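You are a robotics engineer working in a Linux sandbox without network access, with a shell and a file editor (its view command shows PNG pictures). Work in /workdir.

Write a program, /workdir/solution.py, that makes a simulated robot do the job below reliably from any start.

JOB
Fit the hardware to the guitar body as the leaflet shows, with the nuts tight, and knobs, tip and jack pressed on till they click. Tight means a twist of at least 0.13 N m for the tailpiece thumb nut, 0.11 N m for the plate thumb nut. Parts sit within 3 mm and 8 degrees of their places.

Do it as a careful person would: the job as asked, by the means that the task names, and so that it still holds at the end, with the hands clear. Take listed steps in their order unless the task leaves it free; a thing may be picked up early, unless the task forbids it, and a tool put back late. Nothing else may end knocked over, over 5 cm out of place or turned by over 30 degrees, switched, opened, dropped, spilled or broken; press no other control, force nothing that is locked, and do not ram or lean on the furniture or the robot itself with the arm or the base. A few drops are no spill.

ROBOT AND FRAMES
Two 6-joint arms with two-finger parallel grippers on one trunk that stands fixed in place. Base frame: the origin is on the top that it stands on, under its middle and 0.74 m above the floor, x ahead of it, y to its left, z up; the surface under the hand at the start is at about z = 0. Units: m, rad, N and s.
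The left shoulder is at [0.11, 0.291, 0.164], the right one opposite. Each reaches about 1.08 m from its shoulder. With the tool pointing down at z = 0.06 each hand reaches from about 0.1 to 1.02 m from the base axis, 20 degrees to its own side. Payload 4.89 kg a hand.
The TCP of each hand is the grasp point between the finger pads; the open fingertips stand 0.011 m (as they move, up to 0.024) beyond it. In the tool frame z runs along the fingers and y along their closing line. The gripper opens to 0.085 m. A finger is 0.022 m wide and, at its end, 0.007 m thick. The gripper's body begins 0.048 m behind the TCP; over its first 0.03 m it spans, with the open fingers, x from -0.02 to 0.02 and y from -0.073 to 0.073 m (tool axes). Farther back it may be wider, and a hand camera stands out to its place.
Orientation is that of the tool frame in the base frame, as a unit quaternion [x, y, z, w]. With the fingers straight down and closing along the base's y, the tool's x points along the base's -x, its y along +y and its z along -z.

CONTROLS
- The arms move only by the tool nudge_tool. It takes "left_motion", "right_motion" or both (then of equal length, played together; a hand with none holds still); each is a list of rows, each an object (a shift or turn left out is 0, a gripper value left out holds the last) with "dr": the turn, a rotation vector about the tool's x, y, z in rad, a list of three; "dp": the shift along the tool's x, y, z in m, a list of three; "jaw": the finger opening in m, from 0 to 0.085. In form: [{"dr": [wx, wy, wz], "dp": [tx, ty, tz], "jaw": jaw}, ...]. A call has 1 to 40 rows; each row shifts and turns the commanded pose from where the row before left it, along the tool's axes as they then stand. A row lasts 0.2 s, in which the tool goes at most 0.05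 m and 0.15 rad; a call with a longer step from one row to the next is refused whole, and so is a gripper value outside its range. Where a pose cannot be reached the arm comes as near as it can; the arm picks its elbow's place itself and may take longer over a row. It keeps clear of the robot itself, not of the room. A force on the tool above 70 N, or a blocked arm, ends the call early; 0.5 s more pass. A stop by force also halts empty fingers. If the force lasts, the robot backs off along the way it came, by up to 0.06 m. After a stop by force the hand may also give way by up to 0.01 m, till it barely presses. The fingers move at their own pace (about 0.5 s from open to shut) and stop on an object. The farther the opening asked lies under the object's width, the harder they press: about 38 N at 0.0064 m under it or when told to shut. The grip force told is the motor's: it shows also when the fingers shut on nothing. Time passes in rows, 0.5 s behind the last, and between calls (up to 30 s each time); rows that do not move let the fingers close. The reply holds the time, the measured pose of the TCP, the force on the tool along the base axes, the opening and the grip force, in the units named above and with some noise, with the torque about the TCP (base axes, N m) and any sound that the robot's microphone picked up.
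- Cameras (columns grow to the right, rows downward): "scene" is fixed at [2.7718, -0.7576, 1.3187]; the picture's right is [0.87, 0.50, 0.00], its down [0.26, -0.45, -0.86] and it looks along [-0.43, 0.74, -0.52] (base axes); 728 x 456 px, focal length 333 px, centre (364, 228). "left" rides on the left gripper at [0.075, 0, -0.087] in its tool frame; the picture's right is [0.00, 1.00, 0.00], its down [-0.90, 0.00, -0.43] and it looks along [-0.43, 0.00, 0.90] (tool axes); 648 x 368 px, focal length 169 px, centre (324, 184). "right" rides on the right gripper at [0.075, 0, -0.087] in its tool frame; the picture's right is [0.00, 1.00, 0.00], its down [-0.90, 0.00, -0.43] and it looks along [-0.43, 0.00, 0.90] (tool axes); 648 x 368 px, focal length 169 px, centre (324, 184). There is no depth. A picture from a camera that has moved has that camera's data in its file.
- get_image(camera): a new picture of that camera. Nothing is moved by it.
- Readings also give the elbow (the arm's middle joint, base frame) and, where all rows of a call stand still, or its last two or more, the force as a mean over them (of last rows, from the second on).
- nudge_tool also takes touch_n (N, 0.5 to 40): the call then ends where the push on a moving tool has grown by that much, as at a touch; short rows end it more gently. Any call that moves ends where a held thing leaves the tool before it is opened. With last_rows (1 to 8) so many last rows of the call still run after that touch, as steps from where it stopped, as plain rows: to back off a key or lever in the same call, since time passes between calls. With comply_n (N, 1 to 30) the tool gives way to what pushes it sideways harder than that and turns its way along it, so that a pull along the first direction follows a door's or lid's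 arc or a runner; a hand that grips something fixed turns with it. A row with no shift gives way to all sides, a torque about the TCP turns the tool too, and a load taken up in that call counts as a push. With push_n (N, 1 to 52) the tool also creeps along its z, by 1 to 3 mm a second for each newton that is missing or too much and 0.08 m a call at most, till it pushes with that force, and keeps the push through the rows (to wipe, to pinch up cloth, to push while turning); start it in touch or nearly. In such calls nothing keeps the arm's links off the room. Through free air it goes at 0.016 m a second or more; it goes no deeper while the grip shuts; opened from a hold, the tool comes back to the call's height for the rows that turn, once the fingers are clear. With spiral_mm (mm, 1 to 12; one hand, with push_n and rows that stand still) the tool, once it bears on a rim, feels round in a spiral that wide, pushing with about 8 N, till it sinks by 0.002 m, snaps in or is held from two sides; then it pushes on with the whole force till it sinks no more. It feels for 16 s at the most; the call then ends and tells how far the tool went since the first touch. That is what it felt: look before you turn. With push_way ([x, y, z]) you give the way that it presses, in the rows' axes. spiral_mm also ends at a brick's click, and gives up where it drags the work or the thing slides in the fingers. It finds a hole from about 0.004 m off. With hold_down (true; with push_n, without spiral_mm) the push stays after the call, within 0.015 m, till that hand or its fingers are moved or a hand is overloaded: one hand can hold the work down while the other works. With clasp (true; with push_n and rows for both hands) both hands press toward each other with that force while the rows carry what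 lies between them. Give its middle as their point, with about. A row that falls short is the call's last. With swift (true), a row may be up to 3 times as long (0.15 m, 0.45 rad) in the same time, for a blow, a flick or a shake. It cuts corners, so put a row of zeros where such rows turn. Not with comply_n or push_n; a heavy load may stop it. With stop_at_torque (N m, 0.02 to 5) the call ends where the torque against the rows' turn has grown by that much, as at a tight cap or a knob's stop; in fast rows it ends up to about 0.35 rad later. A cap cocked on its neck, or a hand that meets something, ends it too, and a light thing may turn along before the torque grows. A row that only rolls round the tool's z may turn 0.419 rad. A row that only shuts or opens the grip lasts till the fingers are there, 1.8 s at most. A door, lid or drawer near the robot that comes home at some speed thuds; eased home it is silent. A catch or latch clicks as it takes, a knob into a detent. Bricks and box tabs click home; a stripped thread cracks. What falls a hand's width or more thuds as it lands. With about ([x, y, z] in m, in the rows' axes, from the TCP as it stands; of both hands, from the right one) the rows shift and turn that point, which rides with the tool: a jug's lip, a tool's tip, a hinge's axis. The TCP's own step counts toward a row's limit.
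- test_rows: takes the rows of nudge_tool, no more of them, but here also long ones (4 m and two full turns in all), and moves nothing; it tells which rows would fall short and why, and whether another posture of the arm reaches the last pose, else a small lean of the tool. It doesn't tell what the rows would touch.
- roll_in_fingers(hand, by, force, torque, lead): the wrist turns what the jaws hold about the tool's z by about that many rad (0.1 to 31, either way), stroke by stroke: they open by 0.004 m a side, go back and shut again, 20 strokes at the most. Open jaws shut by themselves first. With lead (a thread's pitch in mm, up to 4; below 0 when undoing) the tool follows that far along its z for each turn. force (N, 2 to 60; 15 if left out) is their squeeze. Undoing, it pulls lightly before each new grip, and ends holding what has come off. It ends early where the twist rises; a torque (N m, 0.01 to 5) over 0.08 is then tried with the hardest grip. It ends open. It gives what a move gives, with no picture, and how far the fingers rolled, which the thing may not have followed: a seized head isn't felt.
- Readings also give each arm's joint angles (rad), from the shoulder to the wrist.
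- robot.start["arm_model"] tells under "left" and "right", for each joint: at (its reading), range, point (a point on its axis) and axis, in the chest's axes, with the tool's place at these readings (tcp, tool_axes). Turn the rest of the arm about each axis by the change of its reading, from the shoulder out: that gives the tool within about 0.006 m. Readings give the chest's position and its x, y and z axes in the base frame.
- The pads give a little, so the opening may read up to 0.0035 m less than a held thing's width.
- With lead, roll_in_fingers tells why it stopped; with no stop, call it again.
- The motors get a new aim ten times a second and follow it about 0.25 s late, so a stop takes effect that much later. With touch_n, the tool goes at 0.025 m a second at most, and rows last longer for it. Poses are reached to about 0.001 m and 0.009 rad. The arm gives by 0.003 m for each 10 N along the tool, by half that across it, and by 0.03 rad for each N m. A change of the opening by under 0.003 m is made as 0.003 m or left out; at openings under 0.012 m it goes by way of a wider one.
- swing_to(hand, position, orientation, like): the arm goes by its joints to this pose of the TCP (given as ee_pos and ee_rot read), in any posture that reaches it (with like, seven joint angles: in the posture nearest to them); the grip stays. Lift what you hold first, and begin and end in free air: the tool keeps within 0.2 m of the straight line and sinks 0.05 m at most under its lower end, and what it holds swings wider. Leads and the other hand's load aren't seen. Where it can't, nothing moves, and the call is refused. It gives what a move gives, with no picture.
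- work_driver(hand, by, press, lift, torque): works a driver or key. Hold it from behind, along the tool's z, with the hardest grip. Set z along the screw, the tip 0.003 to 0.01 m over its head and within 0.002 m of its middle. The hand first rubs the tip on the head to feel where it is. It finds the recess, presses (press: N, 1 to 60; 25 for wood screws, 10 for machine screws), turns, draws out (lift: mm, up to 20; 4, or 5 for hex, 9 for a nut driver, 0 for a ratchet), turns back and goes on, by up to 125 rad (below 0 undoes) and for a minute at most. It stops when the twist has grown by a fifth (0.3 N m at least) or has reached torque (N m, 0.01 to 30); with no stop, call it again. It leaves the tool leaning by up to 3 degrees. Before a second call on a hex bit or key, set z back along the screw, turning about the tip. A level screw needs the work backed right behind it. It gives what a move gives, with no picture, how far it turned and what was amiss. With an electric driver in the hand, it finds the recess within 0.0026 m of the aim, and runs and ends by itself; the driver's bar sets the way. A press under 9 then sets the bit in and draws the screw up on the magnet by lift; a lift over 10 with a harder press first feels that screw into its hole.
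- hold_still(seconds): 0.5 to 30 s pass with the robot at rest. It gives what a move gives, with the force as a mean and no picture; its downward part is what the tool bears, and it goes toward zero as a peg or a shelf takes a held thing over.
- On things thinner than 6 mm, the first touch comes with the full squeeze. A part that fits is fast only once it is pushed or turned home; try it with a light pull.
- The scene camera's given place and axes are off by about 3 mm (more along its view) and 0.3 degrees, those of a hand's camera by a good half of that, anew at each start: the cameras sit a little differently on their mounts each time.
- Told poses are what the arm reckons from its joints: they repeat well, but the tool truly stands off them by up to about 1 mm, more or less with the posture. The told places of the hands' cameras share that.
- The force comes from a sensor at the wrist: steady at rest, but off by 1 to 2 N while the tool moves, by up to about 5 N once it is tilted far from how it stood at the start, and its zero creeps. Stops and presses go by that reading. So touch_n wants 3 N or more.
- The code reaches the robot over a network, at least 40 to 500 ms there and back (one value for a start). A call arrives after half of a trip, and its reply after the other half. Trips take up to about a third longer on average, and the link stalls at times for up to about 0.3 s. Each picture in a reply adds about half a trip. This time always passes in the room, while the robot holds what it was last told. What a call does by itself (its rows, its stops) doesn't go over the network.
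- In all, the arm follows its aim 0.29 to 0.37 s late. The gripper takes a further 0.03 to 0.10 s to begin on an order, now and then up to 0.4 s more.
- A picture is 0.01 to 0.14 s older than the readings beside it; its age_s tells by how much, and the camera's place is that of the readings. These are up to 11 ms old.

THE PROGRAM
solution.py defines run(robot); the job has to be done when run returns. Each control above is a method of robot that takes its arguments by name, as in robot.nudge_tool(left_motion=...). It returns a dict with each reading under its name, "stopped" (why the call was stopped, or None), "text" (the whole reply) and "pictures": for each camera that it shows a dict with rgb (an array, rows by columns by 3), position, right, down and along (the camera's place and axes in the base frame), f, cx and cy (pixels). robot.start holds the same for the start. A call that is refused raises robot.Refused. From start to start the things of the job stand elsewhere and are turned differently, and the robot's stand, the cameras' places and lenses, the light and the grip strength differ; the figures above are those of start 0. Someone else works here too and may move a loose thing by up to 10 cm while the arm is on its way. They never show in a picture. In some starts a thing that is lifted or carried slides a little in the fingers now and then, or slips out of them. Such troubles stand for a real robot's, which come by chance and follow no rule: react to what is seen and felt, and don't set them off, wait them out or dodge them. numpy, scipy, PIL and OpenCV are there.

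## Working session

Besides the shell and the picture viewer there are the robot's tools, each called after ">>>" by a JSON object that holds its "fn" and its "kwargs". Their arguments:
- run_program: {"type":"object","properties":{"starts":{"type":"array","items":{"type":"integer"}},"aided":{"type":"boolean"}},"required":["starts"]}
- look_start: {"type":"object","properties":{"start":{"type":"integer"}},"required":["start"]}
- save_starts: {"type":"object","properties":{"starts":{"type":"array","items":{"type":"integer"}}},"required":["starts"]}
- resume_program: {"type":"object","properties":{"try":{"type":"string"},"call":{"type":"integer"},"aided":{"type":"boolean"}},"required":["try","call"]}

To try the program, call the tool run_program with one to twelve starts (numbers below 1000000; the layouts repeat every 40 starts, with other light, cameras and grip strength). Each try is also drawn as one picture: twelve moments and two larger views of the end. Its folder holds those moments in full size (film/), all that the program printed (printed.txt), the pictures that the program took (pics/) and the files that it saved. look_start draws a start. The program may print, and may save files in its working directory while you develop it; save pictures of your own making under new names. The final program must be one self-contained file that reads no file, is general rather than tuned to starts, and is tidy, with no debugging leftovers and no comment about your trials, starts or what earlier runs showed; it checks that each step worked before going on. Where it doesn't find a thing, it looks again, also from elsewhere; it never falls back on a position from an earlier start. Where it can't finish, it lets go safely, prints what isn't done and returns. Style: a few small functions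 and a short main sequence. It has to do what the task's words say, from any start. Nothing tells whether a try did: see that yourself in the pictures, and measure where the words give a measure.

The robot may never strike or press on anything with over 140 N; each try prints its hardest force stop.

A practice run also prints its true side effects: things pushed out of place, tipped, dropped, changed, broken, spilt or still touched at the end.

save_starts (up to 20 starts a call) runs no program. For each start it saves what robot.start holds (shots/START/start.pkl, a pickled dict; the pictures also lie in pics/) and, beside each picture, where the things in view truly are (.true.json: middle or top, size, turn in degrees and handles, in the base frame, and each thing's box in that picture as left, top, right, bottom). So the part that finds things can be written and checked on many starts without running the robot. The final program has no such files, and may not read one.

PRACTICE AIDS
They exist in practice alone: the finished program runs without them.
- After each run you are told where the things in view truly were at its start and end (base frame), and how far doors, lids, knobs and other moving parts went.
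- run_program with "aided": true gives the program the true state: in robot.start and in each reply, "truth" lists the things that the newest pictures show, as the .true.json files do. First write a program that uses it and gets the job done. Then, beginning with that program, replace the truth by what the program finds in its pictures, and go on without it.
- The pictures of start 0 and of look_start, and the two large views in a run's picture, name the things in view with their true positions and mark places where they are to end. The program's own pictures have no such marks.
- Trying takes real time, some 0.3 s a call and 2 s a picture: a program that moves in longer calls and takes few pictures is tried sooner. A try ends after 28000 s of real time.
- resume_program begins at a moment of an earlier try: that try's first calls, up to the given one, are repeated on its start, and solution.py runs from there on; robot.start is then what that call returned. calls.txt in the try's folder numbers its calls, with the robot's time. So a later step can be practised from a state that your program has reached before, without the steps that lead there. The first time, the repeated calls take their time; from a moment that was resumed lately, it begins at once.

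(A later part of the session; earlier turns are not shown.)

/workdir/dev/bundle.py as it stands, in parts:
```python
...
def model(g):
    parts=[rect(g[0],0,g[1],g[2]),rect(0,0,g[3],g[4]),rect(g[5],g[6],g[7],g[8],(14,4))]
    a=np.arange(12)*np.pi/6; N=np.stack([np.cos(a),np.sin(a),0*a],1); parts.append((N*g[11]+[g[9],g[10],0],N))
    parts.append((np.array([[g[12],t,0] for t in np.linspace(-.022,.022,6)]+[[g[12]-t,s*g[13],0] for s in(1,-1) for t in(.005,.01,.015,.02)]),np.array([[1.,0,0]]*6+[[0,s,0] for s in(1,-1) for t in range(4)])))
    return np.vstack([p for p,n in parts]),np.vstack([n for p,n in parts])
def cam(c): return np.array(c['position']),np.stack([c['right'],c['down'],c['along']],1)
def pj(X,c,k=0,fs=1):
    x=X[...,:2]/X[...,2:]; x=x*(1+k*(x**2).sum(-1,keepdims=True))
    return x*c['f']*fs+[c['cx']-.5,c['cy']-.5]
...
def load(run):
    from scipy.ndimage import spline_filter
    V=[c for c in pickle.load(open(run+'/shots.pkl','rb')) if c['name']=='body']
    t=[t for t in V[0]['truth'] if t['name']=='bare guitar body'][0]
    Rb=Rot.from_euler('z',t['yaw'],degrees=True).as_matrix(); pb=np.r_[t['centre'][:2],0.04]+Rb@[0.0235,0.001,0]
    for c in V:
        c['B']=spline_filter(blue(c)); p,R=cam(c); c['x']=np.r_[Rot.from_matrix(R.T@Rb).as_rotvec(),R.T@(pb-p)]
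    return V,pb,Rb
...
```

View /workdir/dev/v.png

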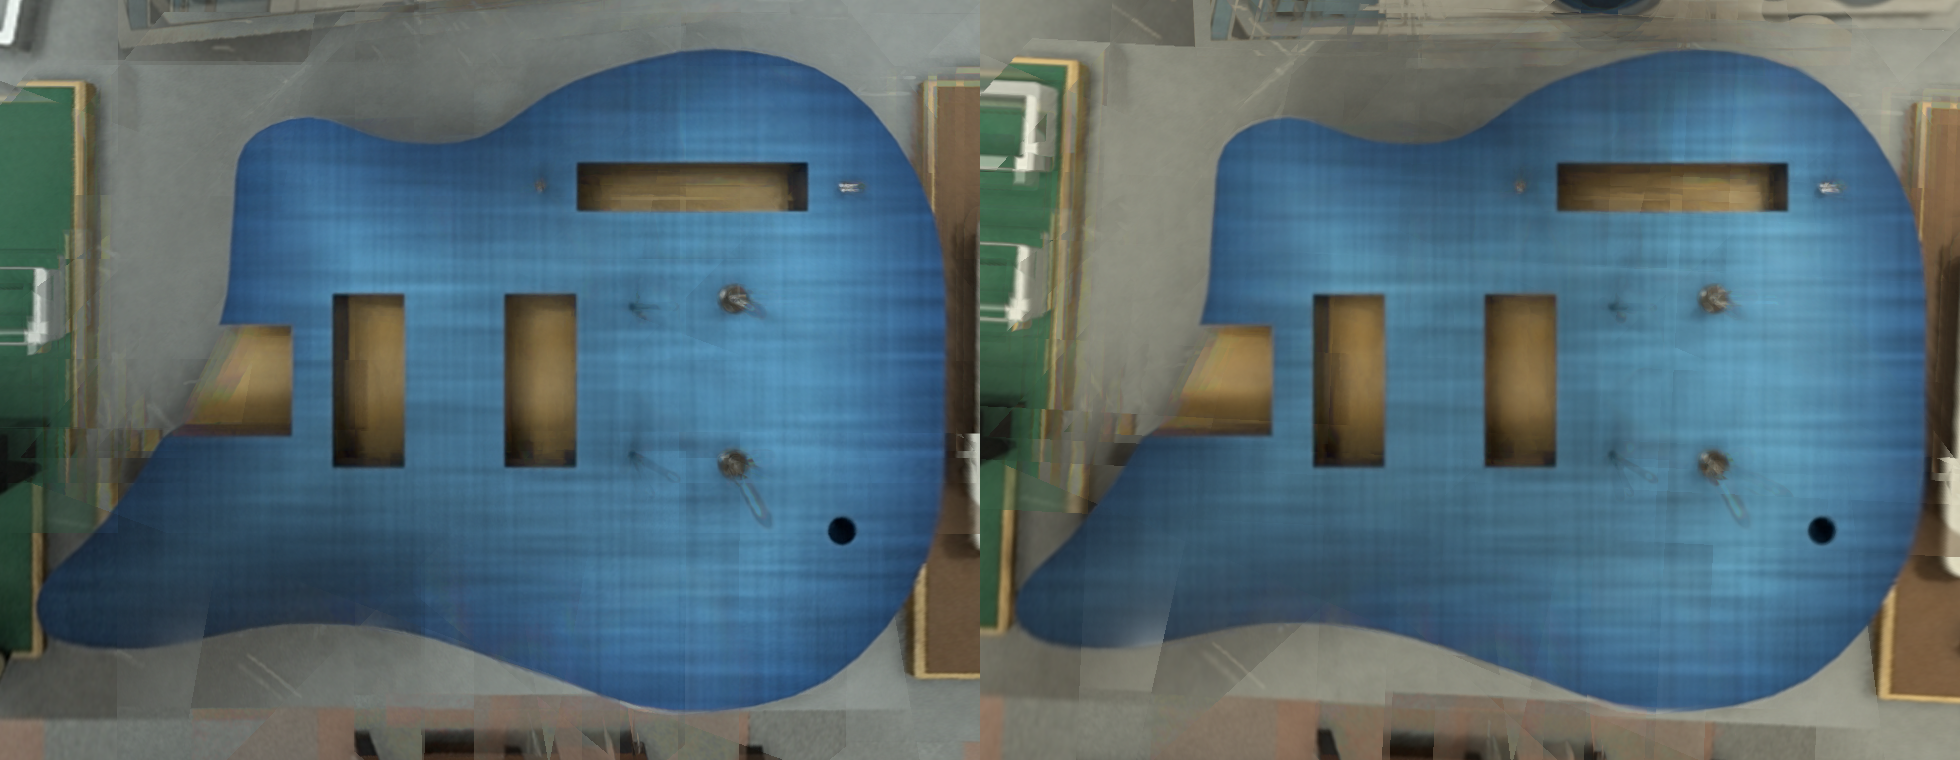

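```bash
cd /workdir && cat > dev/outline2.py <<'EOF'
import sys; sys.path.insert(0,'/workdir/dev')
from bundle import *
from scipy.interpolate import CubicSpline
np.set_printoptions(suppress=True,linewidth=200)
B=np.nan_to_num(np.nanmedian(np.load('dev/body_blue.npy'),0))
m=(B>22).astype(np.uint8); m=cv2.morphologyEx(m,cv2.MORPH_OPEN,np.ones((5,5)))
c=max(cv2.findContours(m,cv2.RETR_EXTERNAL,cv2.CHAIN_APPROX_NONE)[0],key=len)[:,0].astype(float)
P=np.stack([c[:,0]*.5-270,190-c[:,1]*.5],1)
i0=np.argmin(np.linalg.norm(P-[-186,-29],axis=1)); P=np.roll(P,-i0,0)
if P[50,1]>-29: P=np.roll(P[::-1],1,0)
i1=np.argmin(np.linalg.norm(P-[-159,30],axis=1)); P=P[6:i1-4]
from scipy.ndimage import gaussian_filter1d
P=gaussian_filter1d(P,6,axis=0,mode='nearest'); s=np.r_[0,np.cumsum(np.linalg.norm(np.diff(P,axis=0),axis=1))]
t=np.arange(0,s[-1],3.); P=np.stack([np.interp(t,s,P[:,k]) for k in(0,1)],1)
T=np.gradient(gaussian_filter1d(P,1,axis=0,mode='nearest'),axis=0); T/=np.linalg.norm(T,axis=1,keepdims=True); N=np.stack([-T[:,1],T[:,0]],1) # inward
print(len(P),P[:3],N[:3])
offs=[]
for name in ['012_start24','012_start33','012_start32']:
    V,y,g=pickle.load(open(f'dev/{name}.pkl','rb')); n=len(V)
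    G=np.array([-86,18.05,43.5,18.05,43.5,76.1,96.9,57.75,12.27,151,-75.2,6.8,-124.3,27.85])*1e-3
    def res(z):
        Pm=model(G)[0]; W=Rot.from_rotvec(z[6:9]).apply(Pm)+z[9:12]; out=[]
        for j,c in enumerate(V):
            p,R=cam(c); Rt=R@Rot.from_rotvec(z[:3]).as_matrix(); pt=p+R@z[3:6]+z[12+3*j:15+3*j]
            out.append(((pj((W[c['e'][0]]-pt)@Rt,c)-c['e'][1])*c['e'][2]).sum(1))
        out.append(z[12:]*400)
        return np.concatenate(out)
    z=least_squares(res,np.r_[y[:12],np.zeros(3*n)],loss='soft_l1',f_scale=.3,x_scale='jac',max_nfev=25).x
    print(z[:12].round(4))
    Rb=Rot.from_rotvec(z[6:9]).as_matrix()
    for j,c in enumerate(V):
        p,R=cam(c); Rt=R@Rot.from_rotvec(z[:3]).as_matrix(); pt=p+R@z[3:6]+z[12+3*j:15+3*j]
        ss=np.arange(-5,5.01,.1); Q=P[:,None]+ss[None,:,None]*N[:,None]; Q=np.concatenate([Q,0*Q[...,:1]],-1)*1e-3
        X=(Q@Rb.T+z[9:12]-pt)@Rt; uv=pj(X,c); pr=map_coordinates(c['B'],[uv[...,1],uv[...,0]],order=3,prefilter=False)
        d=pr[:,12:]-pr[:,:-12]; o=ss[6:-6][d.argmax(1)]
        cb=Rb.T@(pt-z[9:12])*1e3; inside=((cb[:2]-P)*N).sum(1)>0
        ok=inside&(X[:,50,2]>.03)&(X[:,50,2]<.22)&(uv[:,50,0]>8)&(uv[:,50,0]<640)&(uv[:,50,1]>8)&(uv[:,50,1]<198)&(d.max(1)>12)
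        offs.append(np.where(ok,o,np.nan))
offs=np.array(offs); o=np.nanmedian(offs,0); cnt=np.isfinite(offs).sum(0)
print('mad',np.nanmedian(abs(offs-o))*1.48); print(cnt[::6]); print(o[::6].round(1))
ok=cnt>1; o=np.interp(t,t[ok],o[ok]); P=P+o[:,None]*N
def spl(K,tt):
    d=np.r_[0,np.cumsum(np.linalg.norm(np.diff(K,axis=0),axis=1))]; return CubicSpline(d,K)(np.linspace(0,d[-1],tt))
from scipy.spatial import cKDTree
Ps=gaussian_filter1d(P,1.0,axis=0,mode='nearest'); Ps=Ps+(Ps-gaussian_filter1d(Ps,1.0,axis=0,mode='nearest'))
idx=list(np.linspace(1,len(P)-2,14).astype(int))
while True:
    C=spl(Ps[idx].round(1),12000); e=cKDTree(C).query(Ps)[0]; e[[0,-1]]=0
    if e.max()<.33 or len(idx)>45: break
    idx=sorted(idx+[int(e.argmax())])
print(len(idx),e.max(),np.sqrt((e**2).mean())); print([tuple(x) for x in Ps[idx].round(1).tolist()])
EOF
python3 dev/outline2.py 2>&1 | grep -v Warn
```

```text
  offs=np.array(offs); o=np.nanmedian(offs,0); cnt=np.isfinite(offs).sum(0)
419 [[-189.81385966  -30.69382295]
 [-191.4522971   -33.20688675]
 [-193.07585141  -35.72958103]] [[ 0.83985041 -0.54281791]
 [ 0.84177887 -0.53982251]
 [ 0.84571599 -0.53363326]]
[-0.0048 -0.0005  0.0003 -0.0009 -0.0012  0.0002 -0.0006 -0.0013  1.5728  0.6192  0.1955  0.0434]
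[-0.0044  0.0012 -0.0005 -0.0012 -0.0016 -0.0029 -0.0009 -0.0008  1.62    0.5664  0.196   0.0435]
[-0.0033 -0.0018  0.0006  0.0014 -0.0017  0.0022 -0.0005 -0.001   1.5715  0.6171  0.2454  0.0433]
mad 0.14799999999999947
[19 13  7  1  0  2  2  0  0  2  0  1  5  4  3  5  7  5  9 10 13 16 16 11 15 12 11  9  9  9  6  5  3  3  3  7 10 15 15 18 18 18 24 24 18 18 18 19 15 17 19 21 26 29 33 36 35 35 32 26 21 21 16 15 16 15
 25 32 29 25]
[-0.6 -0.6 -0.6 -1.   nan -1.3 -1.6  nan  nan -1.7  nan -1.5 -1.8 -2.2 -2.1 -1.5 -1.3 -0.7 -0.5 -0.6 -0.6 -0.4 -0.7 -1.1 -1.  -0.8 -0.8 -0.5 -0.5 -0.6 -0.6 -0.6 -1.4 -1.1 -1.1 -0.7 -0.2 -0.7 -0.5
 -0.6 -0.5 -0.6 -0.6 -0.8 -0.6 -0.1 -0.2 -0.1 -0.2 -0.2 -0.2 -0.4 -0.3 -0.2 -0.2 -0.3 -0.1 -0.1 -0.1 -0.2 -0.  -0.  -0.  -0.5 -0.4 -0.6 -0.2 -0.1 -0.1  0.1]
46 0.5677438465822563 0.15275680550804674
[(-191.8, -32.7), (-201.6, -48.0), (-230.0, -82.7), (-251.4, -107.9), (-250.9, -120.6), (-238.7, -130.7), (-217.5, -134.1), (-169.5, -129.4), (-128.3, -122.0), (-104.7, -121.9), (-75.0, -124.9), (-17.5, -141.1), (16.5, -152.7), (50.8, -164.1), (77.9, -166.0), (110.8, -162.3), (144.5, -149.5), (167.3, -129.9), (176.8, -118.2), (185.6, -105.8), (190.3, -94.8), (194.4, -86.7), (197.0, -77.9), (200.4, -63.2), (201.1, -54.2), (202.3, -42.2), (202.5, -12.2), (202.8, 20.8), (196.5, 83.3), (171.9, 127.8), (137.4, 156.2), (111.5, 163.6), (69.6, 164.5), (43.3, 158.5), (1.6, 141.8), (-20.7, 126.6), (-43.3, 119.3), (-64.3, 119.2), (-82.0, 122.1), (-107.6, 130.8), (-137.0, 126.8), (-149.8, 114.3), (-153.2, 90.6), (-154.7, 72.6), (-155.5, 57.7), (-158.5, 36.7)]
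```

```bash
cd /workdir && df -h . | tail -1; du -sh runs shots; ls runs/012_start24 runs/012_start24/pics | head -24; cat runs/012_start24/pics/$(ls runs/012_start24/pics | grep -v true | grep json | sed -n 5p); echo; python3 - <<'EOF'
import pickle
s=pickle.load(open('runs/012_start24/shots.pkl','rb'))
print({k:v for k,v in s[1].items() if k not in('rgb','truth')}); print(s[1]['truth'][:2])
EOF
grep -n "leaflet" dev/summ.txt | head -20; awk '/^==/{s=$3} /bridge \[|tailpiece \[|pickup|ring/{ match($0,/\[[0-9.]+,/); x=substr($0,RSTART+1,RLENGTH-2); if (x+0<0.43) print s, $0}' dev/summ.txt
```

```text
/dev/vda        252G  2.1G   80G   3% /
346M	runs
134M	shots
runs/012_start24:
calls.txt
film
film.png
pics
printed.txt
shots.pkl
solution.py

runs/012_start24/pics:
000_left.json
000_left.png
000_right.json
000_right.png
000_scene.json
000_scene.png
003_left.json
003_left.png
008_left.json
008_left.png
012_left.json
012_left.png
016_left.json
016_left.png
{"position": [0.5343, 0.2014, 0.2279], "right": [0.0048, 1.0, -0.0003], "down": [0.9042, -0.0042, 0.427], "along": [0.427, -0.0023, -0.9042], "f": 168.7, "cx": 324.0, "cy": 184.0, "age_s": 0.028}
{'position': array([0.5343, 0.2014, 0.2279]), 'right': array([ 4.8e-03,  1.0e+00, -3.0e-04]), 'down': array([ 0.9042, -0.0042,  0.427 ]), 'along': array([ 0.427 , -0.0023, -0.9042]), 'f': 168.7, 'cx': 324.0, 'cy': 184.0, 'age_s': 0.028, 'p': array([0.608 , 0.2005, 0.1401]), 'R': array([[-9.999840e-01,  3.999968e-03, -3.999968e-03],
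       [ 3.999968e-03,  9.999920e-01,  7.999936e-06],
       [ 3.999968e-03, -7.999936e-06, -9.999920e-01]]), 'w': 0.0851, 'q': [0.152, 0.312, 0.0, 1.751, 2.059, 1.571, 0.148], 'name': 'body', 'hand': 'left'}
[{'name': 'bare guitar body', 'centre': [0.618, 0.17, 0.034], 'size': [0.454, 0.332, 0.069], 'yaw': 90.0, 'tilt': 0, 'foot_top_z': [0.0, 0.069]}, {'name': 'cream pickup', 'centre': [0.777, -0.139, 0.023], 'size': [0.035, 0.086, 0.028], 'yaw': -24.0, 'tilt': 0, 'foot_top_z': [0.009, 0.037]}]
252:    guitar leaflet [0.287, 0.314, 0.133] [0.42, 0.193, 0.265] 88.0 0 
384:    guitar leaflet [0.267, 0.319, 0.133] [0.42, 0.193, 0.265] 91.0 0 
471:    guitar leaflet [0.289, 0.248, 0.133] [0.42, 0.193, 0.265] 101.0 0 
505:    guitar leaflet [0.288, 0.261, 0.133] [0.42, 0.193, 0.265] 95.0 0 
2     pickup ring [0.423, -0.045, 0.013] [0.05, 0.101, 0.008] -70.0 0 
5     pickup ring [0.408, 0.021, 0.013] [0.05, 0.101, 0.008] 11.0 0 
5     tailpiece [0.407, -0.097, 0.016] [0.018, 0.106, 0.013] -147.0 0 
8     pickup ring [0.415, -0.038, 0.013] [0.05, 0.101, 0.008] 69.0 0 
12     pickup ring [0.354, -0.05, 0.004] [0.05, 0.101, 0.008] -179.0 0 
15     pickup ring [0.376, -0.086, 0.01] [0.05, 0.101, 0.008] -121.0 6 
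15     tailpiece [0.422, -0.198, 0.016] [0.018, 0.106, 0.013] -125.0 0 
17     pickup ring [0.392, -0.02, 0.012] [0.05, 0.101, 0.008] 60.0 8 
18     tailpiece [0.422, -0.211, 0.016] [0.018, 0.106, 0.013] 30.0 0 
21     pickup ring [0.366, -0.139, 0.009] [0.05, 0.101, 0.008] 72.0 5 
22     pickup ring [0.386, -0.067, 0.004] [0.05, 0.101, 0.008] 160.0 0 
23     pickup ring [0.315, -0.02, 0.004] [0.05, 0.101, 0.008] -21.0 0 
24     pickup ring [0.371, -0.136, 0.004] [0.05, 0.101, 0.008] 79.0 0 
25     guitar bridge [0.4, -0.125, 0.016] [0.014, 0.092, 0.014] 86.0 11 
25     pickup ring [0.393, 0.006, 0.011] [0.05, 0.101, 0.008] -101.0 8 
25     tailpiece [0.411, -0.079, 0.016] [0.018, 0.106, 0.013] 86.0 0 
26     pickup ring [0.379, -0.015, 0.01] [0.05, 0.101, 0.008] 79.0 6 
26     tailpiece [0.419, -0.154, 0.016] [0.018, 0.106, 0.013] -91.0 0 
27     pickup ring [0.417, -0.078, 0.013] [0.05, 0.101, 0.008] 24.0 0 
28     pickup ring [0.353, -0.11, 0.004] [0.05, 0.101, 0.008] -2.0 0 
30     pickup ring [0.408, -0.088, 0.009] [0.05, 0.101, 0.008] 117.0 5 
32     pickup ring [0.425, -0.084, 0.009] [0.05, 0.101, 0.008] 156.0 7 
34     pickup ring [0.378, -0.029, 0.01] [0.05, 0.101, 0.008] -107.0 7 
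36     pickup ring [0.423, -0.042, 0.013] [0.05, 0.101, 0.008] 113.0 0 
37     tailpiece [0.403, -0.088, 0.015] [0.018, 0.106, 0.013] -85.0 9 
38     pickup ring [0.328, 0.06, 0.004] [0.05, 0.101, 0.008] -45.0 0 
39     pickup ring [0.395, -0.028, 0.012] [0.05, 0.101, 0.008] 108.0 8 
39     tailpiece [0.409, -0.128, 0.016] [0.018, 0.106, 0.013] 40.0 0 
```

```bash
mkdir -p /workdir/src && cd /workdir && cat > src/a_core.py <<'EOF'
"""Fits the hardware to the guitar body, in the order of the leaflet."""
import cv2
import numpy as np
from scipy.interpolate import CubicSpline
from scipy.optimize import least_squares
from scipy.spatial.transform import Rotation

MM = 0.001
X, Y, Z = np.eye(3)
DOWN = np.diag([-1.0, 1.0, -1.0])


class Trouble(Exception):
    """A step did not work."""


# ---------------------------------------------------------------- geometry

def rot(vector):
    return Rotation.from_rotvec(vector).as_matrix()


def rotvec(matrix):
    return Rotation.from_matrix(matrix).as_rotvec()


def wrap(angle):
    return (angle + np.pi) % (2 * np.pi) - np.pi


def unit(vectors):
    return vectors / np.linalg.norm(vectors, axis=-1, keepdims=True)


def twist_and_lean(matrix):
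    """Splits a rotation into a turn about the vertical and the lean that follows it."""
    quat = Rotation.from_matrix(matrix).as_quat()
    twist = wrap(2 * np.arctan2(quat[2], quat[3]))
    return twist, rotvec(matrix @ rot(-twist * Z))


class Pose:
    def __init__(self, p=(0, 0, 0), R=np.eye(3)):
        self.p, self.R = np.array(p, float), np.array(R, float)

    def __matmul__(self, other):
        if isinstance(other, Pose):
            return Pose(self @ other.p, self.R @ other.R)
        return np.asarray(other) @ self.R.T + self.p

    def __add__(self, shift):
        return Pose(self.p + shift, self.R)

    def inv(self):
        return Pose(-self.p @ self.R, self.R.T)

    def at_height(self, z):
        return Pose([*self.p[:2], z], self.R)

    @property
    def yaw(self):
        return np.arctan2(self.R[1, 0], self.R[0, 0])


def level(p, yaw=0.0):
    return Pose(p, rot(yaw * Z))


def pointing_down(p, yaw=0.0):
    """A tool pose; the fingers close across the direction yaw, and the camera is behind."""
    return Pose(p, rot(yaw * Z) @ DOWN)


class Outline:
    """Edge points with their outward normals."""

    def __init__(self, points, normals):
        self.points, self.normals = np.array(points, float), np.array(normals, float)

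    def __add__(self, other):
        return Outline(np.vstack([self.points, other.points]), np.vstack([self.normals, other.normals]))

    def __neg__(self):
        return Outline(self.points, -self.normals)

    def moved(self, pose):
        return Outline(pose @ self.points, self.normals @ pose.R.T)


def line(start, end, normal, spacing):
    count = max(2, int(round(np.linalg.norm(np.subtract(end, start)) / spacing)) + 1)
    return Outline(np.linspace(start, end, count), [normal] * count)


def rectangle(centre, half_x, half_y, spacing, corner=3 * MM):
    """The four sides without their corners."""
    sides = [line(centre + s * a * half_a - b * (half_b - corner), centre + s * a * half_a + b * (half_b - corner),
                  s * a, spacing)
             for a, b, half_a, half_b in ((X, Y, half_x, half_y), (Y, X, half_y, half_x)) for s in (1, -1)]
    return sum(sides[1:], sides[0])


def circle(centre, radius, count=24):
    angles = np.arange(count) * 2 * np.pi / count
    normals = np.column_stack([np.cos(angles), np.sin(angles), np.zeros(count)])
    return Outline(centre + radius * normals, normals)


# ---------------------------------------------------------------- pictures

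CLEAR_ROWS = 196    # the fingers show below this row of a hand camera


class View:
    """A picture of a hand camera, with the camera's pose corrected for its mount."""

    def __init__(self, picture, mount):
        self.rgb = picture['rgb'].astype(np.float32)
        axes = np.column_stack([picture['right'], picture['down'], picture['along']])
        self.told = Pose(picture['position'], rot(rotvec(axes)))
        self.camera = self.told @ mount
        self.f, self.centre = picture['f'], np.array([picture['cx'], picture['cy']]) - 0.5
        self.rows = CLEAR_ROWS

    def pixels(self, points, camera=None):
        local = (camera or self.camera).inv() @ points
        return self.centre + self.f * local[..., :2] / np.maximum(local[..., 2:], MM)

    def read(self, image, pixels):
        """The image's values at a 2-D array of pixels; NaN where the picture shows nothing."""
        pixels = pixels.astype(np.float32)
        values = cv2.remap(image[:self.rows], pixels, None, cv2.INTER_LINEAR, borderValue=[np.nan] * 4)
        return values.reshape(*pixels.shape[:2], -1)

    def plan(self, image, grid):
        """The image as it lies on a grid of points."""
        return self.read(image, self.pixels(grid))


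def blueness(view):
    return view.rgb[..., 2] - view.rgb[..., 0]


def brightness(view):
    return 60 * np.log(view.rgb.mean(axis=2) + 10)


def grid(centre, half_x, half_y, cell):
    xs, ys = (np.arange(-round(h / cell), round(h / cell) + 1) * cell for h in (half_x, half_y))
    return np.stack(np.meshgrid(xs, ys, [0.0], indexing='ij'), -1)[:, :, 0] + centre


def scan(view, image, outline, places, yaws, contrast):
    """The level pose, among a grid of places and some yaws, at which the image falls most surely across the outline."""
    cell = places[1, 0, 0] - places[0, 0, 0]
    pad = int(np.linalg.norm(outline.points[:, :2], axis=1).max() / cell) + 4
    rows, columns = places.shape[:2]
    wide = grid(places.mean(axis=(0, 1)), (rows // 2 + pad) * cell, (columns // 2 + pad) * cell, cell)
    slopes = {}
    for z in set(outline.points[:, 2]):
        slope = np.stack(np.gradient(view.plan(image, wide + z * Z)[..., 0]), -1)
        slopes[z] = np.nan_to_num(slope / np.hypot(np.linalg.norm(slope, axis=-1, keepdims=True), contrast))
    best = (-np.inf, None)
    for yaw in yaws:
        turned, score = outline.moved(level(np.zeros(3), yaw)), 0
        for point, normal, z in zip(turned.points, turned.normals, outline.points[:, 2]):
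            i, j = pad + np.round(point[:2] / cell).astype(int)
            score = score - slopes[z][i:i + rows, j:j + columns] @ normal[:2]
        if score.max() > best[0]:
            best = (score.max(), level(places.reshape(-1, 3)[score.argmax()], yaw))
    return best[1]


def find_edges(view, image, outline, camera, reach, contrast):
    """Where, within reach pixels of each point, the image falls most steeply outwards (changes most, if in colour)."""
    at = view.pixels(outline.points, camera)
    outward = view.pixels(outline.points + MM * outline.normals, camera) - at
    way = unit(outward + 1e-9)
    steps = np.arange(-reach - 1, reach + 1.01, 0.25)
    profile = view.read(image, at[:, None] + steps[:, None] * way[:, None])
    fall = profile[:, :-8] - profile[:, 8:]
    fall = np.nan_to_num(fall[..., 0] if fall.shape[2] == 1 else np.linalg.norm(fall, axis=2))
    peak = fall.argmax(axis=1)
    top = fall.max(axis=1)
    weight = np.maximum(fall - 0.6 * top[:, None], 0) * (abs(np.arange(fall.shape[1]) - peak[:, None]) <= 5)
    offset = weight @ steps[4:-4] / (weight.sum(axis=1) + 1e-9)
    seen = np.isfinite(profile).all(axis=(1, 2))
    found = seen & (top > contrast) & (peak > 0) & (peak < fall.shape[1] - 1)
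    return seen, found, at + offset[:, None] * way


def match(views, channel, outline, pose, play, reaches, contrast, mount_play=(0,) * 6):
    """Moves a pose (and the camera's mount) till the outline lies on the edges in the views.

    play gives how far each of x, y, z and the turns about them may be off.
    Returns the pose, the share of the visible outline that was met, and the change to the mount.
    """
    play = np.concatenate([play, mount_play])
    free = play > 0
    images = [cv2.GaussianBlur(channel(view), (0, 0), 0.6) for view in views]

    def unpack(values):
        change = np.zeros(12)
        change[free] = values * play[free]
        return Pose(pose.p + change[:3], rot(change[3:6]) @ pose.R), Pose(change[6:9], rot(change[9:]))

    def misses(values, edges):
        placed, mount = unpack(values)
        lying = outline.moved(placed)
        along = np.cross(lying.normals, placed.R[:, 2] if flat else placed.R @ outline.face)
        result = []
        for view, (_, found, pixels) in zip(views, edges):
            at = view.pixels(lying.points[found], view.camera @ mount)
            way = unit(view.pixels(lying.points[found] + MM * along[found], view.camera @ mount) - at + 1e-9)
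            gap = at - pixels[found]
            result.append(way[:, 0] * gap[:, 1] - way[:, 1] * gap[:, 0])
        return np.concatenate(result)

    flat = not hasattr(outline, 'face')
    values = np.zeros(free.sum())
    for reach in reaches:
        placed, mount = unpack(values)
        edges = [find_edges(view, image, outline.moved(placed), view.camera @ mount, reach, contrast)
                 for view, image in zip(views, images)]
        values = least_squares(lambda v: np.concatenate([misses(v, edges), 0.3 * v]), values,
                               loss='cauchy', f_scale=0.15 * reach, max_nfev=20).x
    share = (abs(misses(values, edges)) < 0.7).sum() / max(sum(seen.sum() for seen, _, _ in edges), 8)
    placed, mount = unpack(values)
    return placed, share, mount
EOF
cat > src/b_arm.py <<'EOF'


# ---------------------------------------------------------------- arms

UPPER_ARM, FOREARM, SHOULDER_Z, SIDE_STEP, WRIST, HAND = 0.425, 0.392, 0.164, 0.134, 0.1, 0.242
CAMERA = np.array([0.075, 0, -0.087])
OPEN = 0.085


def finger_tips(opening):
    """How far the fingertips stand beyond the TCP."""
    return np.interp(opening, [0, 0.02, 0.04, 0.06, 0.085], [0.024, 0.0237, 0.022, 0.0185, 0.011])


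class Arm:
    def __init__(self, robot, side):
        self.robot, self.side = robot, side
        self.inward = -1 if side == 'left' else 1
        self.base = np.array([*robot.start['arm_model'][side]['point'][0][:2], SHOULDER_Z])
        self.mount = Pose()
        self.take(robot.start)

    def take(self, reply):
        def value(name):
            return np.array(reply[f'{self.side}_{name}'])
        self.pose = Pose(value('ee_pos'), Rotation.from_quat(value('ee_rot')).as_matrix())
        self.force, self.torque, self.opening = value('contact_force'), value('torque'), value('width')
        self.stopped, self.text = reply['stopped'], reply['text']

    def nudge(self, rows, **options):
        for first in range(0, len(rows), 40):
            self.take(self.robot.nudge_tool(**{f'{self.side}_motion': rows[first:first + 40]}, **options))
            if self.stopped:
                break

    def look(self):
        return View(self.robot.get_image(camera=self.side)['pictures'][self.side], self.mount)

    def bearing(self, pose):
        """The direction in which the arm stretches out to a pose."""
        x, y = (pose @ (-HAND * Z) - self.base)[:2]
        return np.arctan2(y, x) - self.inward * np.arcsin(min(SIDE_STEP / np.hypot(x, y), 1))

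    def wrist_turn(self, pose):
        return wrap(twist_and_lean(pose.R @ DOWN)[0] - self.bearing(pose))

    def balls(self, pose):
        """Centres and radii of balls that cover arm and hand at a pose; None if it is out of reach."""
        bearing = self.bearing(pose)
        ahead = rot(bearing * Z) @ X
        aside = self.inward * np.cross(Z, ahead)
        head = pose @ (-HAND * Z)
        wrist = head - WRIST * unit(np.cross(pose.R[:, 2], np.cross(Z, ahead))) - SIDE_STEP * aside
        span = np.linalg.norm(wrist - self.base)
        if not 0.15 < span < UPPER_ARM + FOREARM - 0.015 or abs(self.wrist_turn(pose)) > 2.9:
            return None
        rise = (np.arctan2((wrist - self.base)[2], (wrist - self.base) @ ahead)
                + np.arccos((span ** 2 + UPPER_ARM ** 2 - FOREARM ** 2) / (2 * span * UPPER_ARM)))
        elbow = self.base + UPPER_ARM * (np.cos(rise) * ahead + np.sin(rise) * Z)
        links = [(self.base + SIDE_STEP * aside, elbow + SIDE_STEP * aside, 0.054), (elbow, wrist, 0.045),
                 (wrist, wrist + SIDE_STEP * aside, 0.045), (head, pose @ (-0.11 * Z), 0.045),
                 (pose @ [0, -0.055, -0.065], pose @ [0, 0.055, -0.065], 0.022),
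                 (pose @ (CAMERA - 0.02 * Y - 0.01 * Z), pose @ (CAMERA + 0.02 * Y - 0.01 * Z), 0.025)]
        return (np.vstack([np.linspace(a, b, 20) for a, b, _ in links]), np.repeat([r for _, _, r in links], 20))

    def path(self, goal, step=0.045, turn=0.14):
        """Poses on the straight way to a goal; the wrist turns the way round that its stops allow."""
        (twist, lean), (end_twist, end_lean) = (twist_and_lean(p.R @ DOWN) for p in (self.pose, goal))
        spin = self.wrist_turn(goal) - self.wrist_turn(self.pose) + wrap(self.bearing(goal) - self.bearing(self.pose))
        if np.linalg.norm(end_lean - lean) < 0.02 and np.linalg.norm(goal.p - self.pose.p) < MM:
            turn *= 2.5
        count = int(max(np.linalg.norm(goal.p - self.pose.p) / step,
                        (abs(spin) + np.linalg.norm(end_lean - lean)) / turn)) + 1
        return [Pose(self.pose.p + t * (goal.p - self.pose.p),
                     rot(lean + t * (end_lean - lean)) @ rot((twist + t * spin) * Z) @ DOWN)
                for t in np.linspace(0, 1, count + 1)]

    def go(self, goal, jaw=None, step=0.045, **options):
        poses = self.path(goal, step)
        rows = [{'dp': (a.inv() @ b.p).tolist(), 'dr': rotvec(a.R.T @ b.R).tolist()} for a, b in zip(poses, poses[1:])]
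        if jaw is not None:
            rows[0]['jaw'] = float(jaw)
        self.nudge(rows, **options)

    def jaw(self, opening):
        self.nudge([{'jaw': float(np.clip(opening, 0, OPEN))}])
EOF
cat > src/c_body.py <<'EOF'


# ---------------------------------------------------------------- the guitar body and the leaflet

# Body frame: on the top face in the middle of the bridge pickup's cavity, x towards the tail.
BODY_TOP = 0.0435
BODY_RIM = np.array([
    (-191.8, -32.7), (-201.6, -48.0), (-230.0, -82.7), (-251.4, -107.9), (-250.9, -120.6), (-238.7, -130.7),
    (-217.5, -134.1), (-169.5, -129.4), (-128.3, -122.0), (-104.7, -121.9), (-75.0, -124.9), (-17.5, -141.1),
    (16.5, -152.7), (50.8, -164.1), (77.9, -166.0), (110.8, -162.3), (144.5, -149.5), (167.3, -129.9),
    (176.8, -118.2), (185.6, -105.8), (194.4, -86.7), (200.4, -63.2), (202.3, -42.2), (202.5, -12.2),
    (202.8, 20.8), (196.5, 83.3), (171.9, 127.8), (137.4, 156.2), (111.5, 163.6), (69.6, 164.5), (43.3, 158.5),
    (1.6, 141.8), (-20.7, 126.6), (-43.3, 119.3), (-64.3, 119.2), (-82.0, 122.1), (-107.6, 130.8),
    (-137.0, 126.8), (-149.8, 114.3), (-153.2, 90.6), (-154.7, 72.6), (-155.5, 57.7), (-158.5, 36.7)]) * MM


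def mm(*values):
    return np.array(values) * MM


def body_outline():
    """The edges of the blue top face that no part ever covers."""
    lengths = np.cumsum([0, *np.linalg.norm(np.diff(BODY_RIM, axis=0), axis=1)])
    curve = CubicSpline(lengths, np.column_stack([BODY_RIM, np.zeros(len(BODY_RIM))]))
    along = np.arange(0, lengths[-1], 10 * MM)
    neck_pocket = (line(mm(-124.3, -23, 0), mm(-124.3, 23, 0), -X, 7 * MM)
                   + line(mm(-150, 27.9, 0), mm(-129, 27.9, 0), -Y, 7 * MM)
                   + line(mm(-175, -27.9, 0), mm(-129, -27.9, 0), Y, 7 * MM))
    return Outline(curve(along), np.cross(unit(curve(along, 1)), Z)) + neck_pocket


BODY_OUTLINE = body_outline()
CAVITIES = {'cream pickup': -rectangle(mm(-86, 0, 0), 18.05 * MM, 43.5 * MM, 6 * MM),
            'black pickup': -rectangle(mm(0, 0, 0), 18.05 * MM, 43.5 * MM, 6 * MM),
            'control plate': -rectangle(mm(76.1, 96.9, 0), 57.75 * MM, 12.27 * MM, 6 * MM),
            'jack': -circle(mm(151, -75.2, 0), 6.8 * MM, 12)}
SLIDE = (0.02, 0.02, 0, 0, 0, 0.1)      # the play of a thing that lies flat at a known height


def spot_body(view, outline):
    """The body's pose from a picture that shows most of it, or None."""
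    places = grid([0.6, 0.25, BODY_TOP], 0.3, 0.45, 4 * MM)
    blue = np.nan_to_num(view.plan(blueness(view) / (view.rgb.sum(axis=2) + 30), places)[..., 0]) > 0.15
    density = cv2.GaussianBlur(blue.astype(np.float32), (0, 0), 20)
    middle = places.reshape(-1, 3)[density.argmax()]
    pose = scan(view, cv2.GaussianBlur(blueness(view), (0, 0), 1.5), outline, grid(middle, 0.1, 0.1, 4 * MM),
                np.radians(np.arange(0, 360, 3)), 4)
    pose, share, _ = match([view], blueness, outline, pose, SLIDE, (5, 3, 2), 10)
    return pose if share > 0.5 else None


# Leaflet frame: on the bench under the middle of the top edge, x towards the reader.
LEAFLET_LEAN, LEAFLET_HALF, LEAFLET_LENGTH = np.radians(29.5), 0.21, 0.297
LEAFLET_FACE = Pose([0, 0, 0.2635], rot((np.pi / 2 - LEAFLET_LEAN) * Y))     # x down the sheet, z out of it


def leaflet_outline():
    sheet = (line([0, -0.2, 0], [0, 0.2, 0], -X, 0.02) + line([LEAFLET_LENGTH, -0.2, 0], [LEAFLET_LENGTH, 0.2, 0], X, 0.04)
             + line([0.01, LEAFLET_HALF, 0], [0.25, LEAFLET_HALF, 0], Y, 0.02)
             + line([0.01, -LEAFLET_HALF, 0], [0.25, -LEAFLET_HALF, 0], -Y, 0.02)).moved(LEAFLET_FACE)
    sheet.points = sheet.points.round(4)
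    sheet.face = LEAFLET_FACE.R[:, 2]
    return sheet


LEAFLET_OUTLINE = leaflet_outline()


def spot_leaflet(views):
    """The leaflet's pose, or None."""
    pose = scan(views[0], cv2.GaussianBlur(brightness(views[0]), (0, 0), 1.0), LEAFLET_OUTLINE,
                grid([0.22, 0.17, 0], 0.15, 0.33, 3 * MM), np.radians(np.arange(-25, 25, 1.5)), 2)
    pose, share, _ = match(views, brightness, LEAFLET_OUTLINE, pose, SLIDE, (5, 3, 2), 4)
    return pose if share > 0.4 else None


def gap_to_leaflet(balls, leaflet):
    centres, radii = balls
    local = (leaflet @ LEAFLET_FACE).inv() @ centres
    nearest = np.clip(local, [0, -LEAFLET_HALF, -4 * MM], [LEAFLET_LENGTH, LEAFLET_HALF, 0])
    return (np.linalg.norm(local - nearest, axis=1) - radii).min()
EOF
cat > build.py <<'EOF'
import glob,sys
open('/workdir/sol.py','w').write(''.join(open(f).read() for f in sorted(glob.glob('/workdir/src/*.py'))))
EOF
python3 build.py && cat > dev/t1.py <<'EOF'
import sys,pickle,time; sys.path.insert(0,'/workdir')
from sol import *
np.set_printoptions(suppress=True,precision=4,linewidth=200)
ALL=sum(CAVITIES.values(),BODY_OUTLINE); ims=[]
for run in ('012_start24','012_start33','012_start32'):
    S=pickle.load(open(f'runs/{run}/shots.pkl','rb')); v=View(S[0],Pose()); t=time.time()
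    b=spot_body(v,ALL); print(b.p,np.degrees(b.yaw),time.time()-t); t=time.time()
    l=spot_leaflet([v]); print('leaf',l.p,np.degrees(l.yaw),time.time()-t,[x for x in S[0]['truth'] if 'leaf' in x['name']])
    l2,sh,_=match([v],brightness,LEAFLET_OUTLINE,l,SLIDE,(3,2),4); print(sh)
    im=cv2.resize(S[0]['rgb'][:260,:,::-1],None,fx=2,fy=2)
    for P in (b@ALL.points,l@LEAFLET_OUTLINE.points):
        for u in v.pixels(P): cv2.circle(im,tuple((u*2+.5).round().astype(int)),1,(0,0,255),-1)
    ims.append(im)
    for idx in ([1,2,4,5],list(range(1,21))):
        t=time.time(); p,sh,m=match([View(S[i],Pose()) for i in idx],blueness,ALL,b,(.01,.01,.002,.003,.003,.05),(6,3,2,2),12,(.002,.002,.003,.005,.005,.005))
        print(p.p,np.degrees(rotvec(p.R)),round(sh,2),m.p*1e3,np.degrees(rotvec(m.R)),time.time()-t)
cv2.imwrite('dev/v.png',np.vstack(ims))
EOF
python3 dev/t1.py
```

```text
Traceback (most recent call last):
  File "/workdir/dev/t1.py", line 7, in <module>
    b=spot_body(v,ALL); print(b.p,np.degrees(b.yaw),time.time()-t); t=time.time()
                              ^^^
AttributeError: 'NoneType' object has no attribute 'p'
```

View /workdir/dev/v.png

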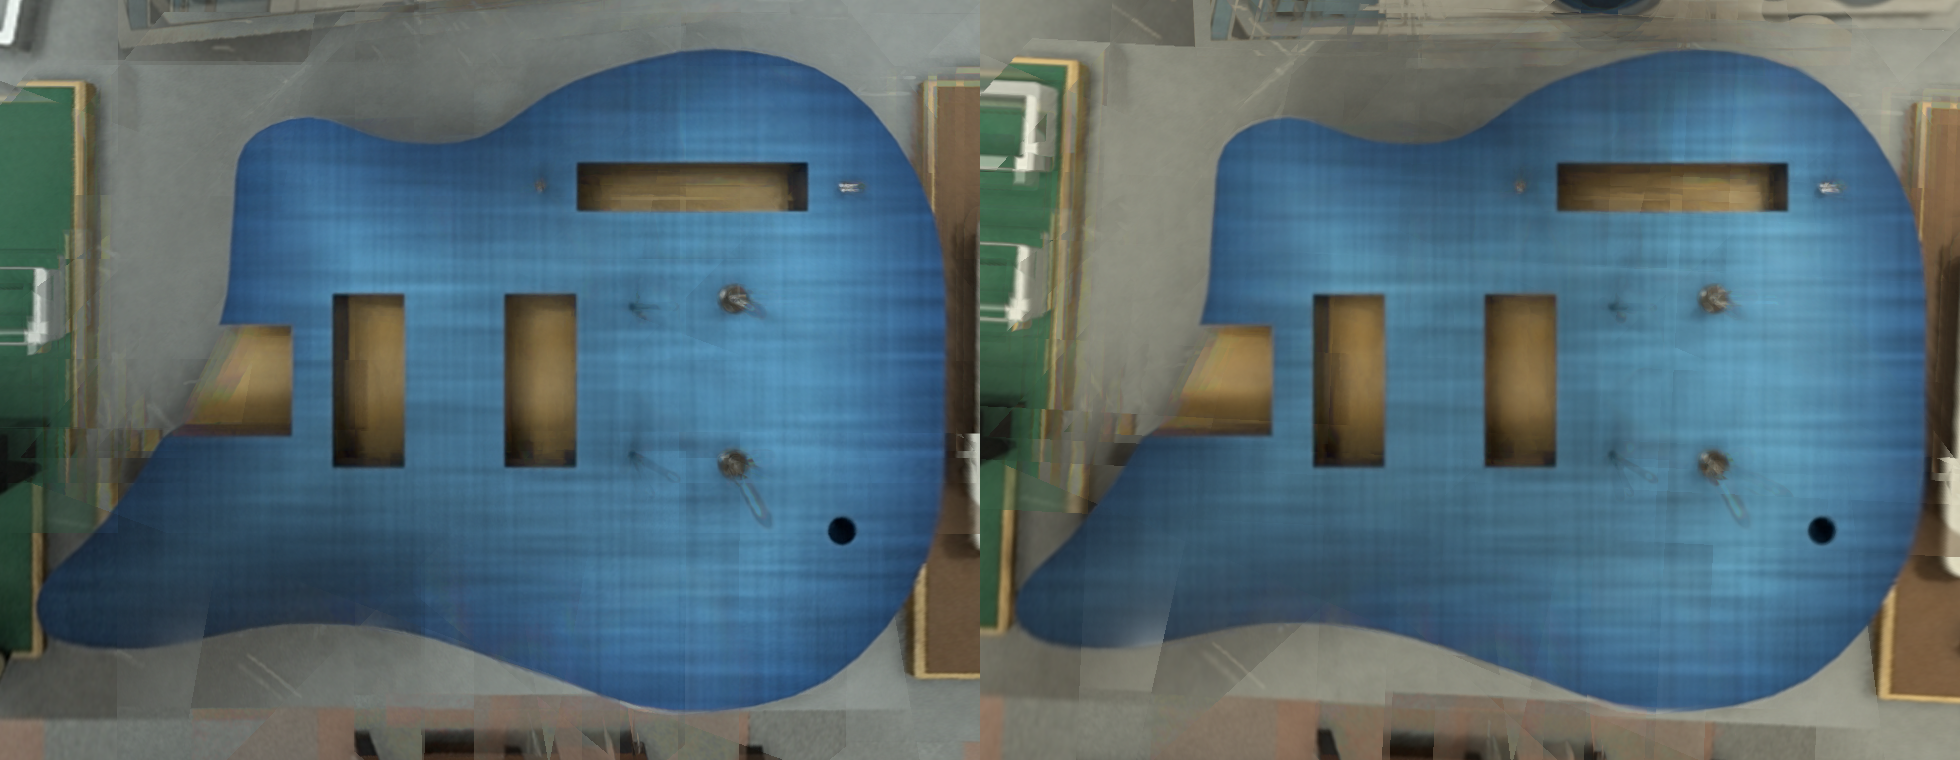

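```bash
cd /workdir && sed -i 's/b=spot_body(v,ALL)/b=spot_body(View(S[10],Pose()),ALL)/' dev/t1.py && python3 dev/t1.py
```

```text
[0.6182 0.1962 0.0435] 90.12121683675362 0.47130894660949707Traceback (most recent call last):
  File "/workdir/dev/t1.py", line 8, in <module>
    l=spot_leaflet([v]); print('leaf',l.p,np.degrees(l.yaw),time.time()-t,[x for x in S[0]['truth'] if 'leaf' in x['name']])
                                      ^^^
AttributeError: 'NoneType' object has no attribute 'p'
```

View /workdir/dev/v.png

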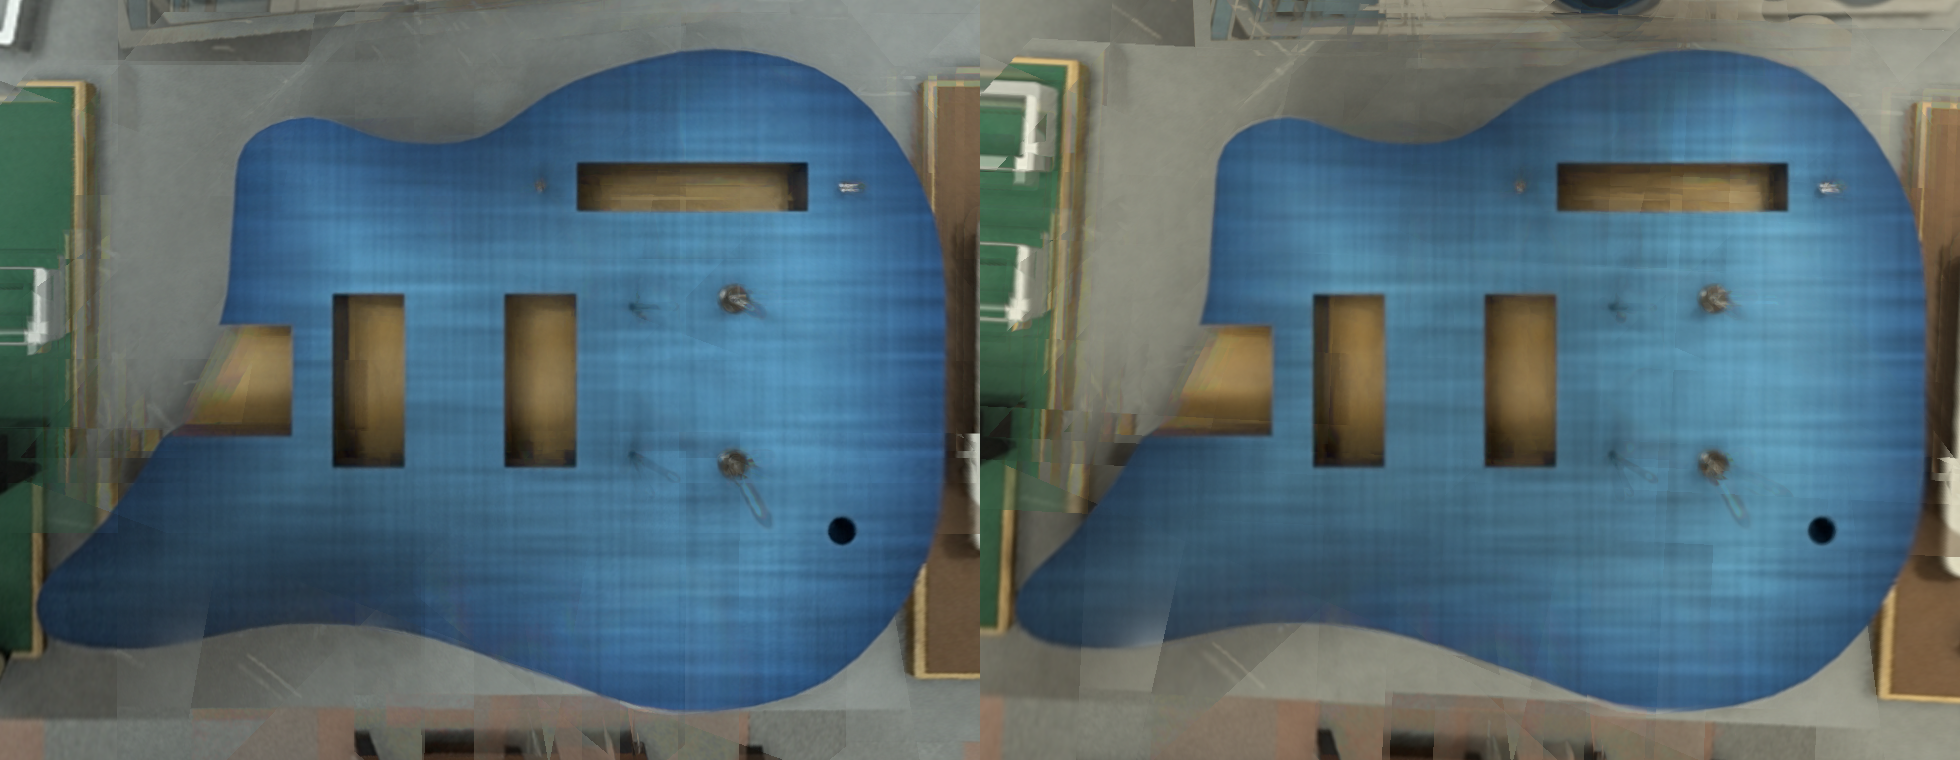

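```bash
cd /workdir && cat > dev/t2.py <<'EOF'
import sys,pickle,time; sys.path.insert(0,'/workdir')
from sol import *
np.set_printoptions(suppress=True,precision=4,linewidth=200)
ims=[]
for run in ('012_start24','012_start33','012_start32'):
    S=pickle.load(open(f'runs/{run}/shots.pkl','rb')); v=View(S[0],Pose()); t=time.time()
    l=scan(v, cv2.GaussianBlur(brightness(v), (0, 0), 1.0), LEAFLET_OUTLINE, grid([0.22, 0.17, 0], 0.15, 0.33, 3 * MM), np.radians(np.arange(-25, 25, 1.5)), 2)
    l2,sh,_=match([v],brightness,LEAFLET_OUTLINE,l,SLIDE,(5,3,2),4); print(l.p,np.degrees(l.yaw),l2.p,sh,[x for x in S[0]['truth'] if 'leaf' in x['name']])
    im=cv2.resize(S[0]['rgb'][:200,80:500,::-1],None,fx=2,fy=2)
    for u in v.pixels(l2@LEAFLET_OUTLINE.points): cv2.circle(im,tuple(((u-[80,0])*2+.5).round().astype(int)),1,(0,0,255),-1)
    ims.append(im)
cv2.imwrite('dev/v.png',np.hstack(ims[:2]))
EOF
python3 dev/t2.py
```

```text
[0.31  0.446 0.   ] -4.0 [0.3125 0.4415 0.    ] 0.27586206896551724 [{'name': 'guitar leaflet', 'centre': [0.294, 0.17, 0.133], 'size': [0.42, 0.193, 0.265], 'yaw': 96.0, 'tilt': 0, 'foot_top_z': [0.0, 0.265]}]
[0.214 0.224 0.   ] 3.5 [0.2122 0.221  0.    ] 0.5689655172413793 []
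[0.235 0.248 0.   ] 2.0 [0.2366 0.2526 0.    ] 0.3448275862068966 [{'name': 'guitar leaflet', 'centre': [0.288, 0.261, 0.133], 'size': [0.42, 0.193, 0.265], 'yaw': 95.0, 'tilt': 0, 'foot_top_z': [0.0, 0.265]}]
```

```bash
cd /workdir && cat > dev/t3.py <<'EOF'
import sys,pickle,time; sys.path.insert(0,'/workdir')
from sol import *
np.set_printoptions(suppress=True,precision=4,linewidth=200)
ims=[]
for run,(x,y,a) in (('012_start24',(0.294,0.17,6)),('012_start32',(0.288,0.261,5))):
    S=pickle.load(open(f'runs/{run}/shots.pkl','rb')); v=View(S[0],Pose()); t=time.time()
    l2=level([x,y,0],np.radians(a))@Pose([-0.056,0,0])
    im=cv2.resize(S[0]['rgb'][:200,80:530,::-1],None,fx=2,fy=2)
    for u in v.pixels(l2@LEAFLET_OUTLINE.points): cv2.circle(im,tuple(((u-[80,0])*2+.5).round().astype(int)),1,(0,0,255),-1)
    ims.append(im)
cv2.imwrite('dev/v.png',np.hstack(ims[:2]))
EOF
python3 dev/t3.py
```

```text
(no output)
```

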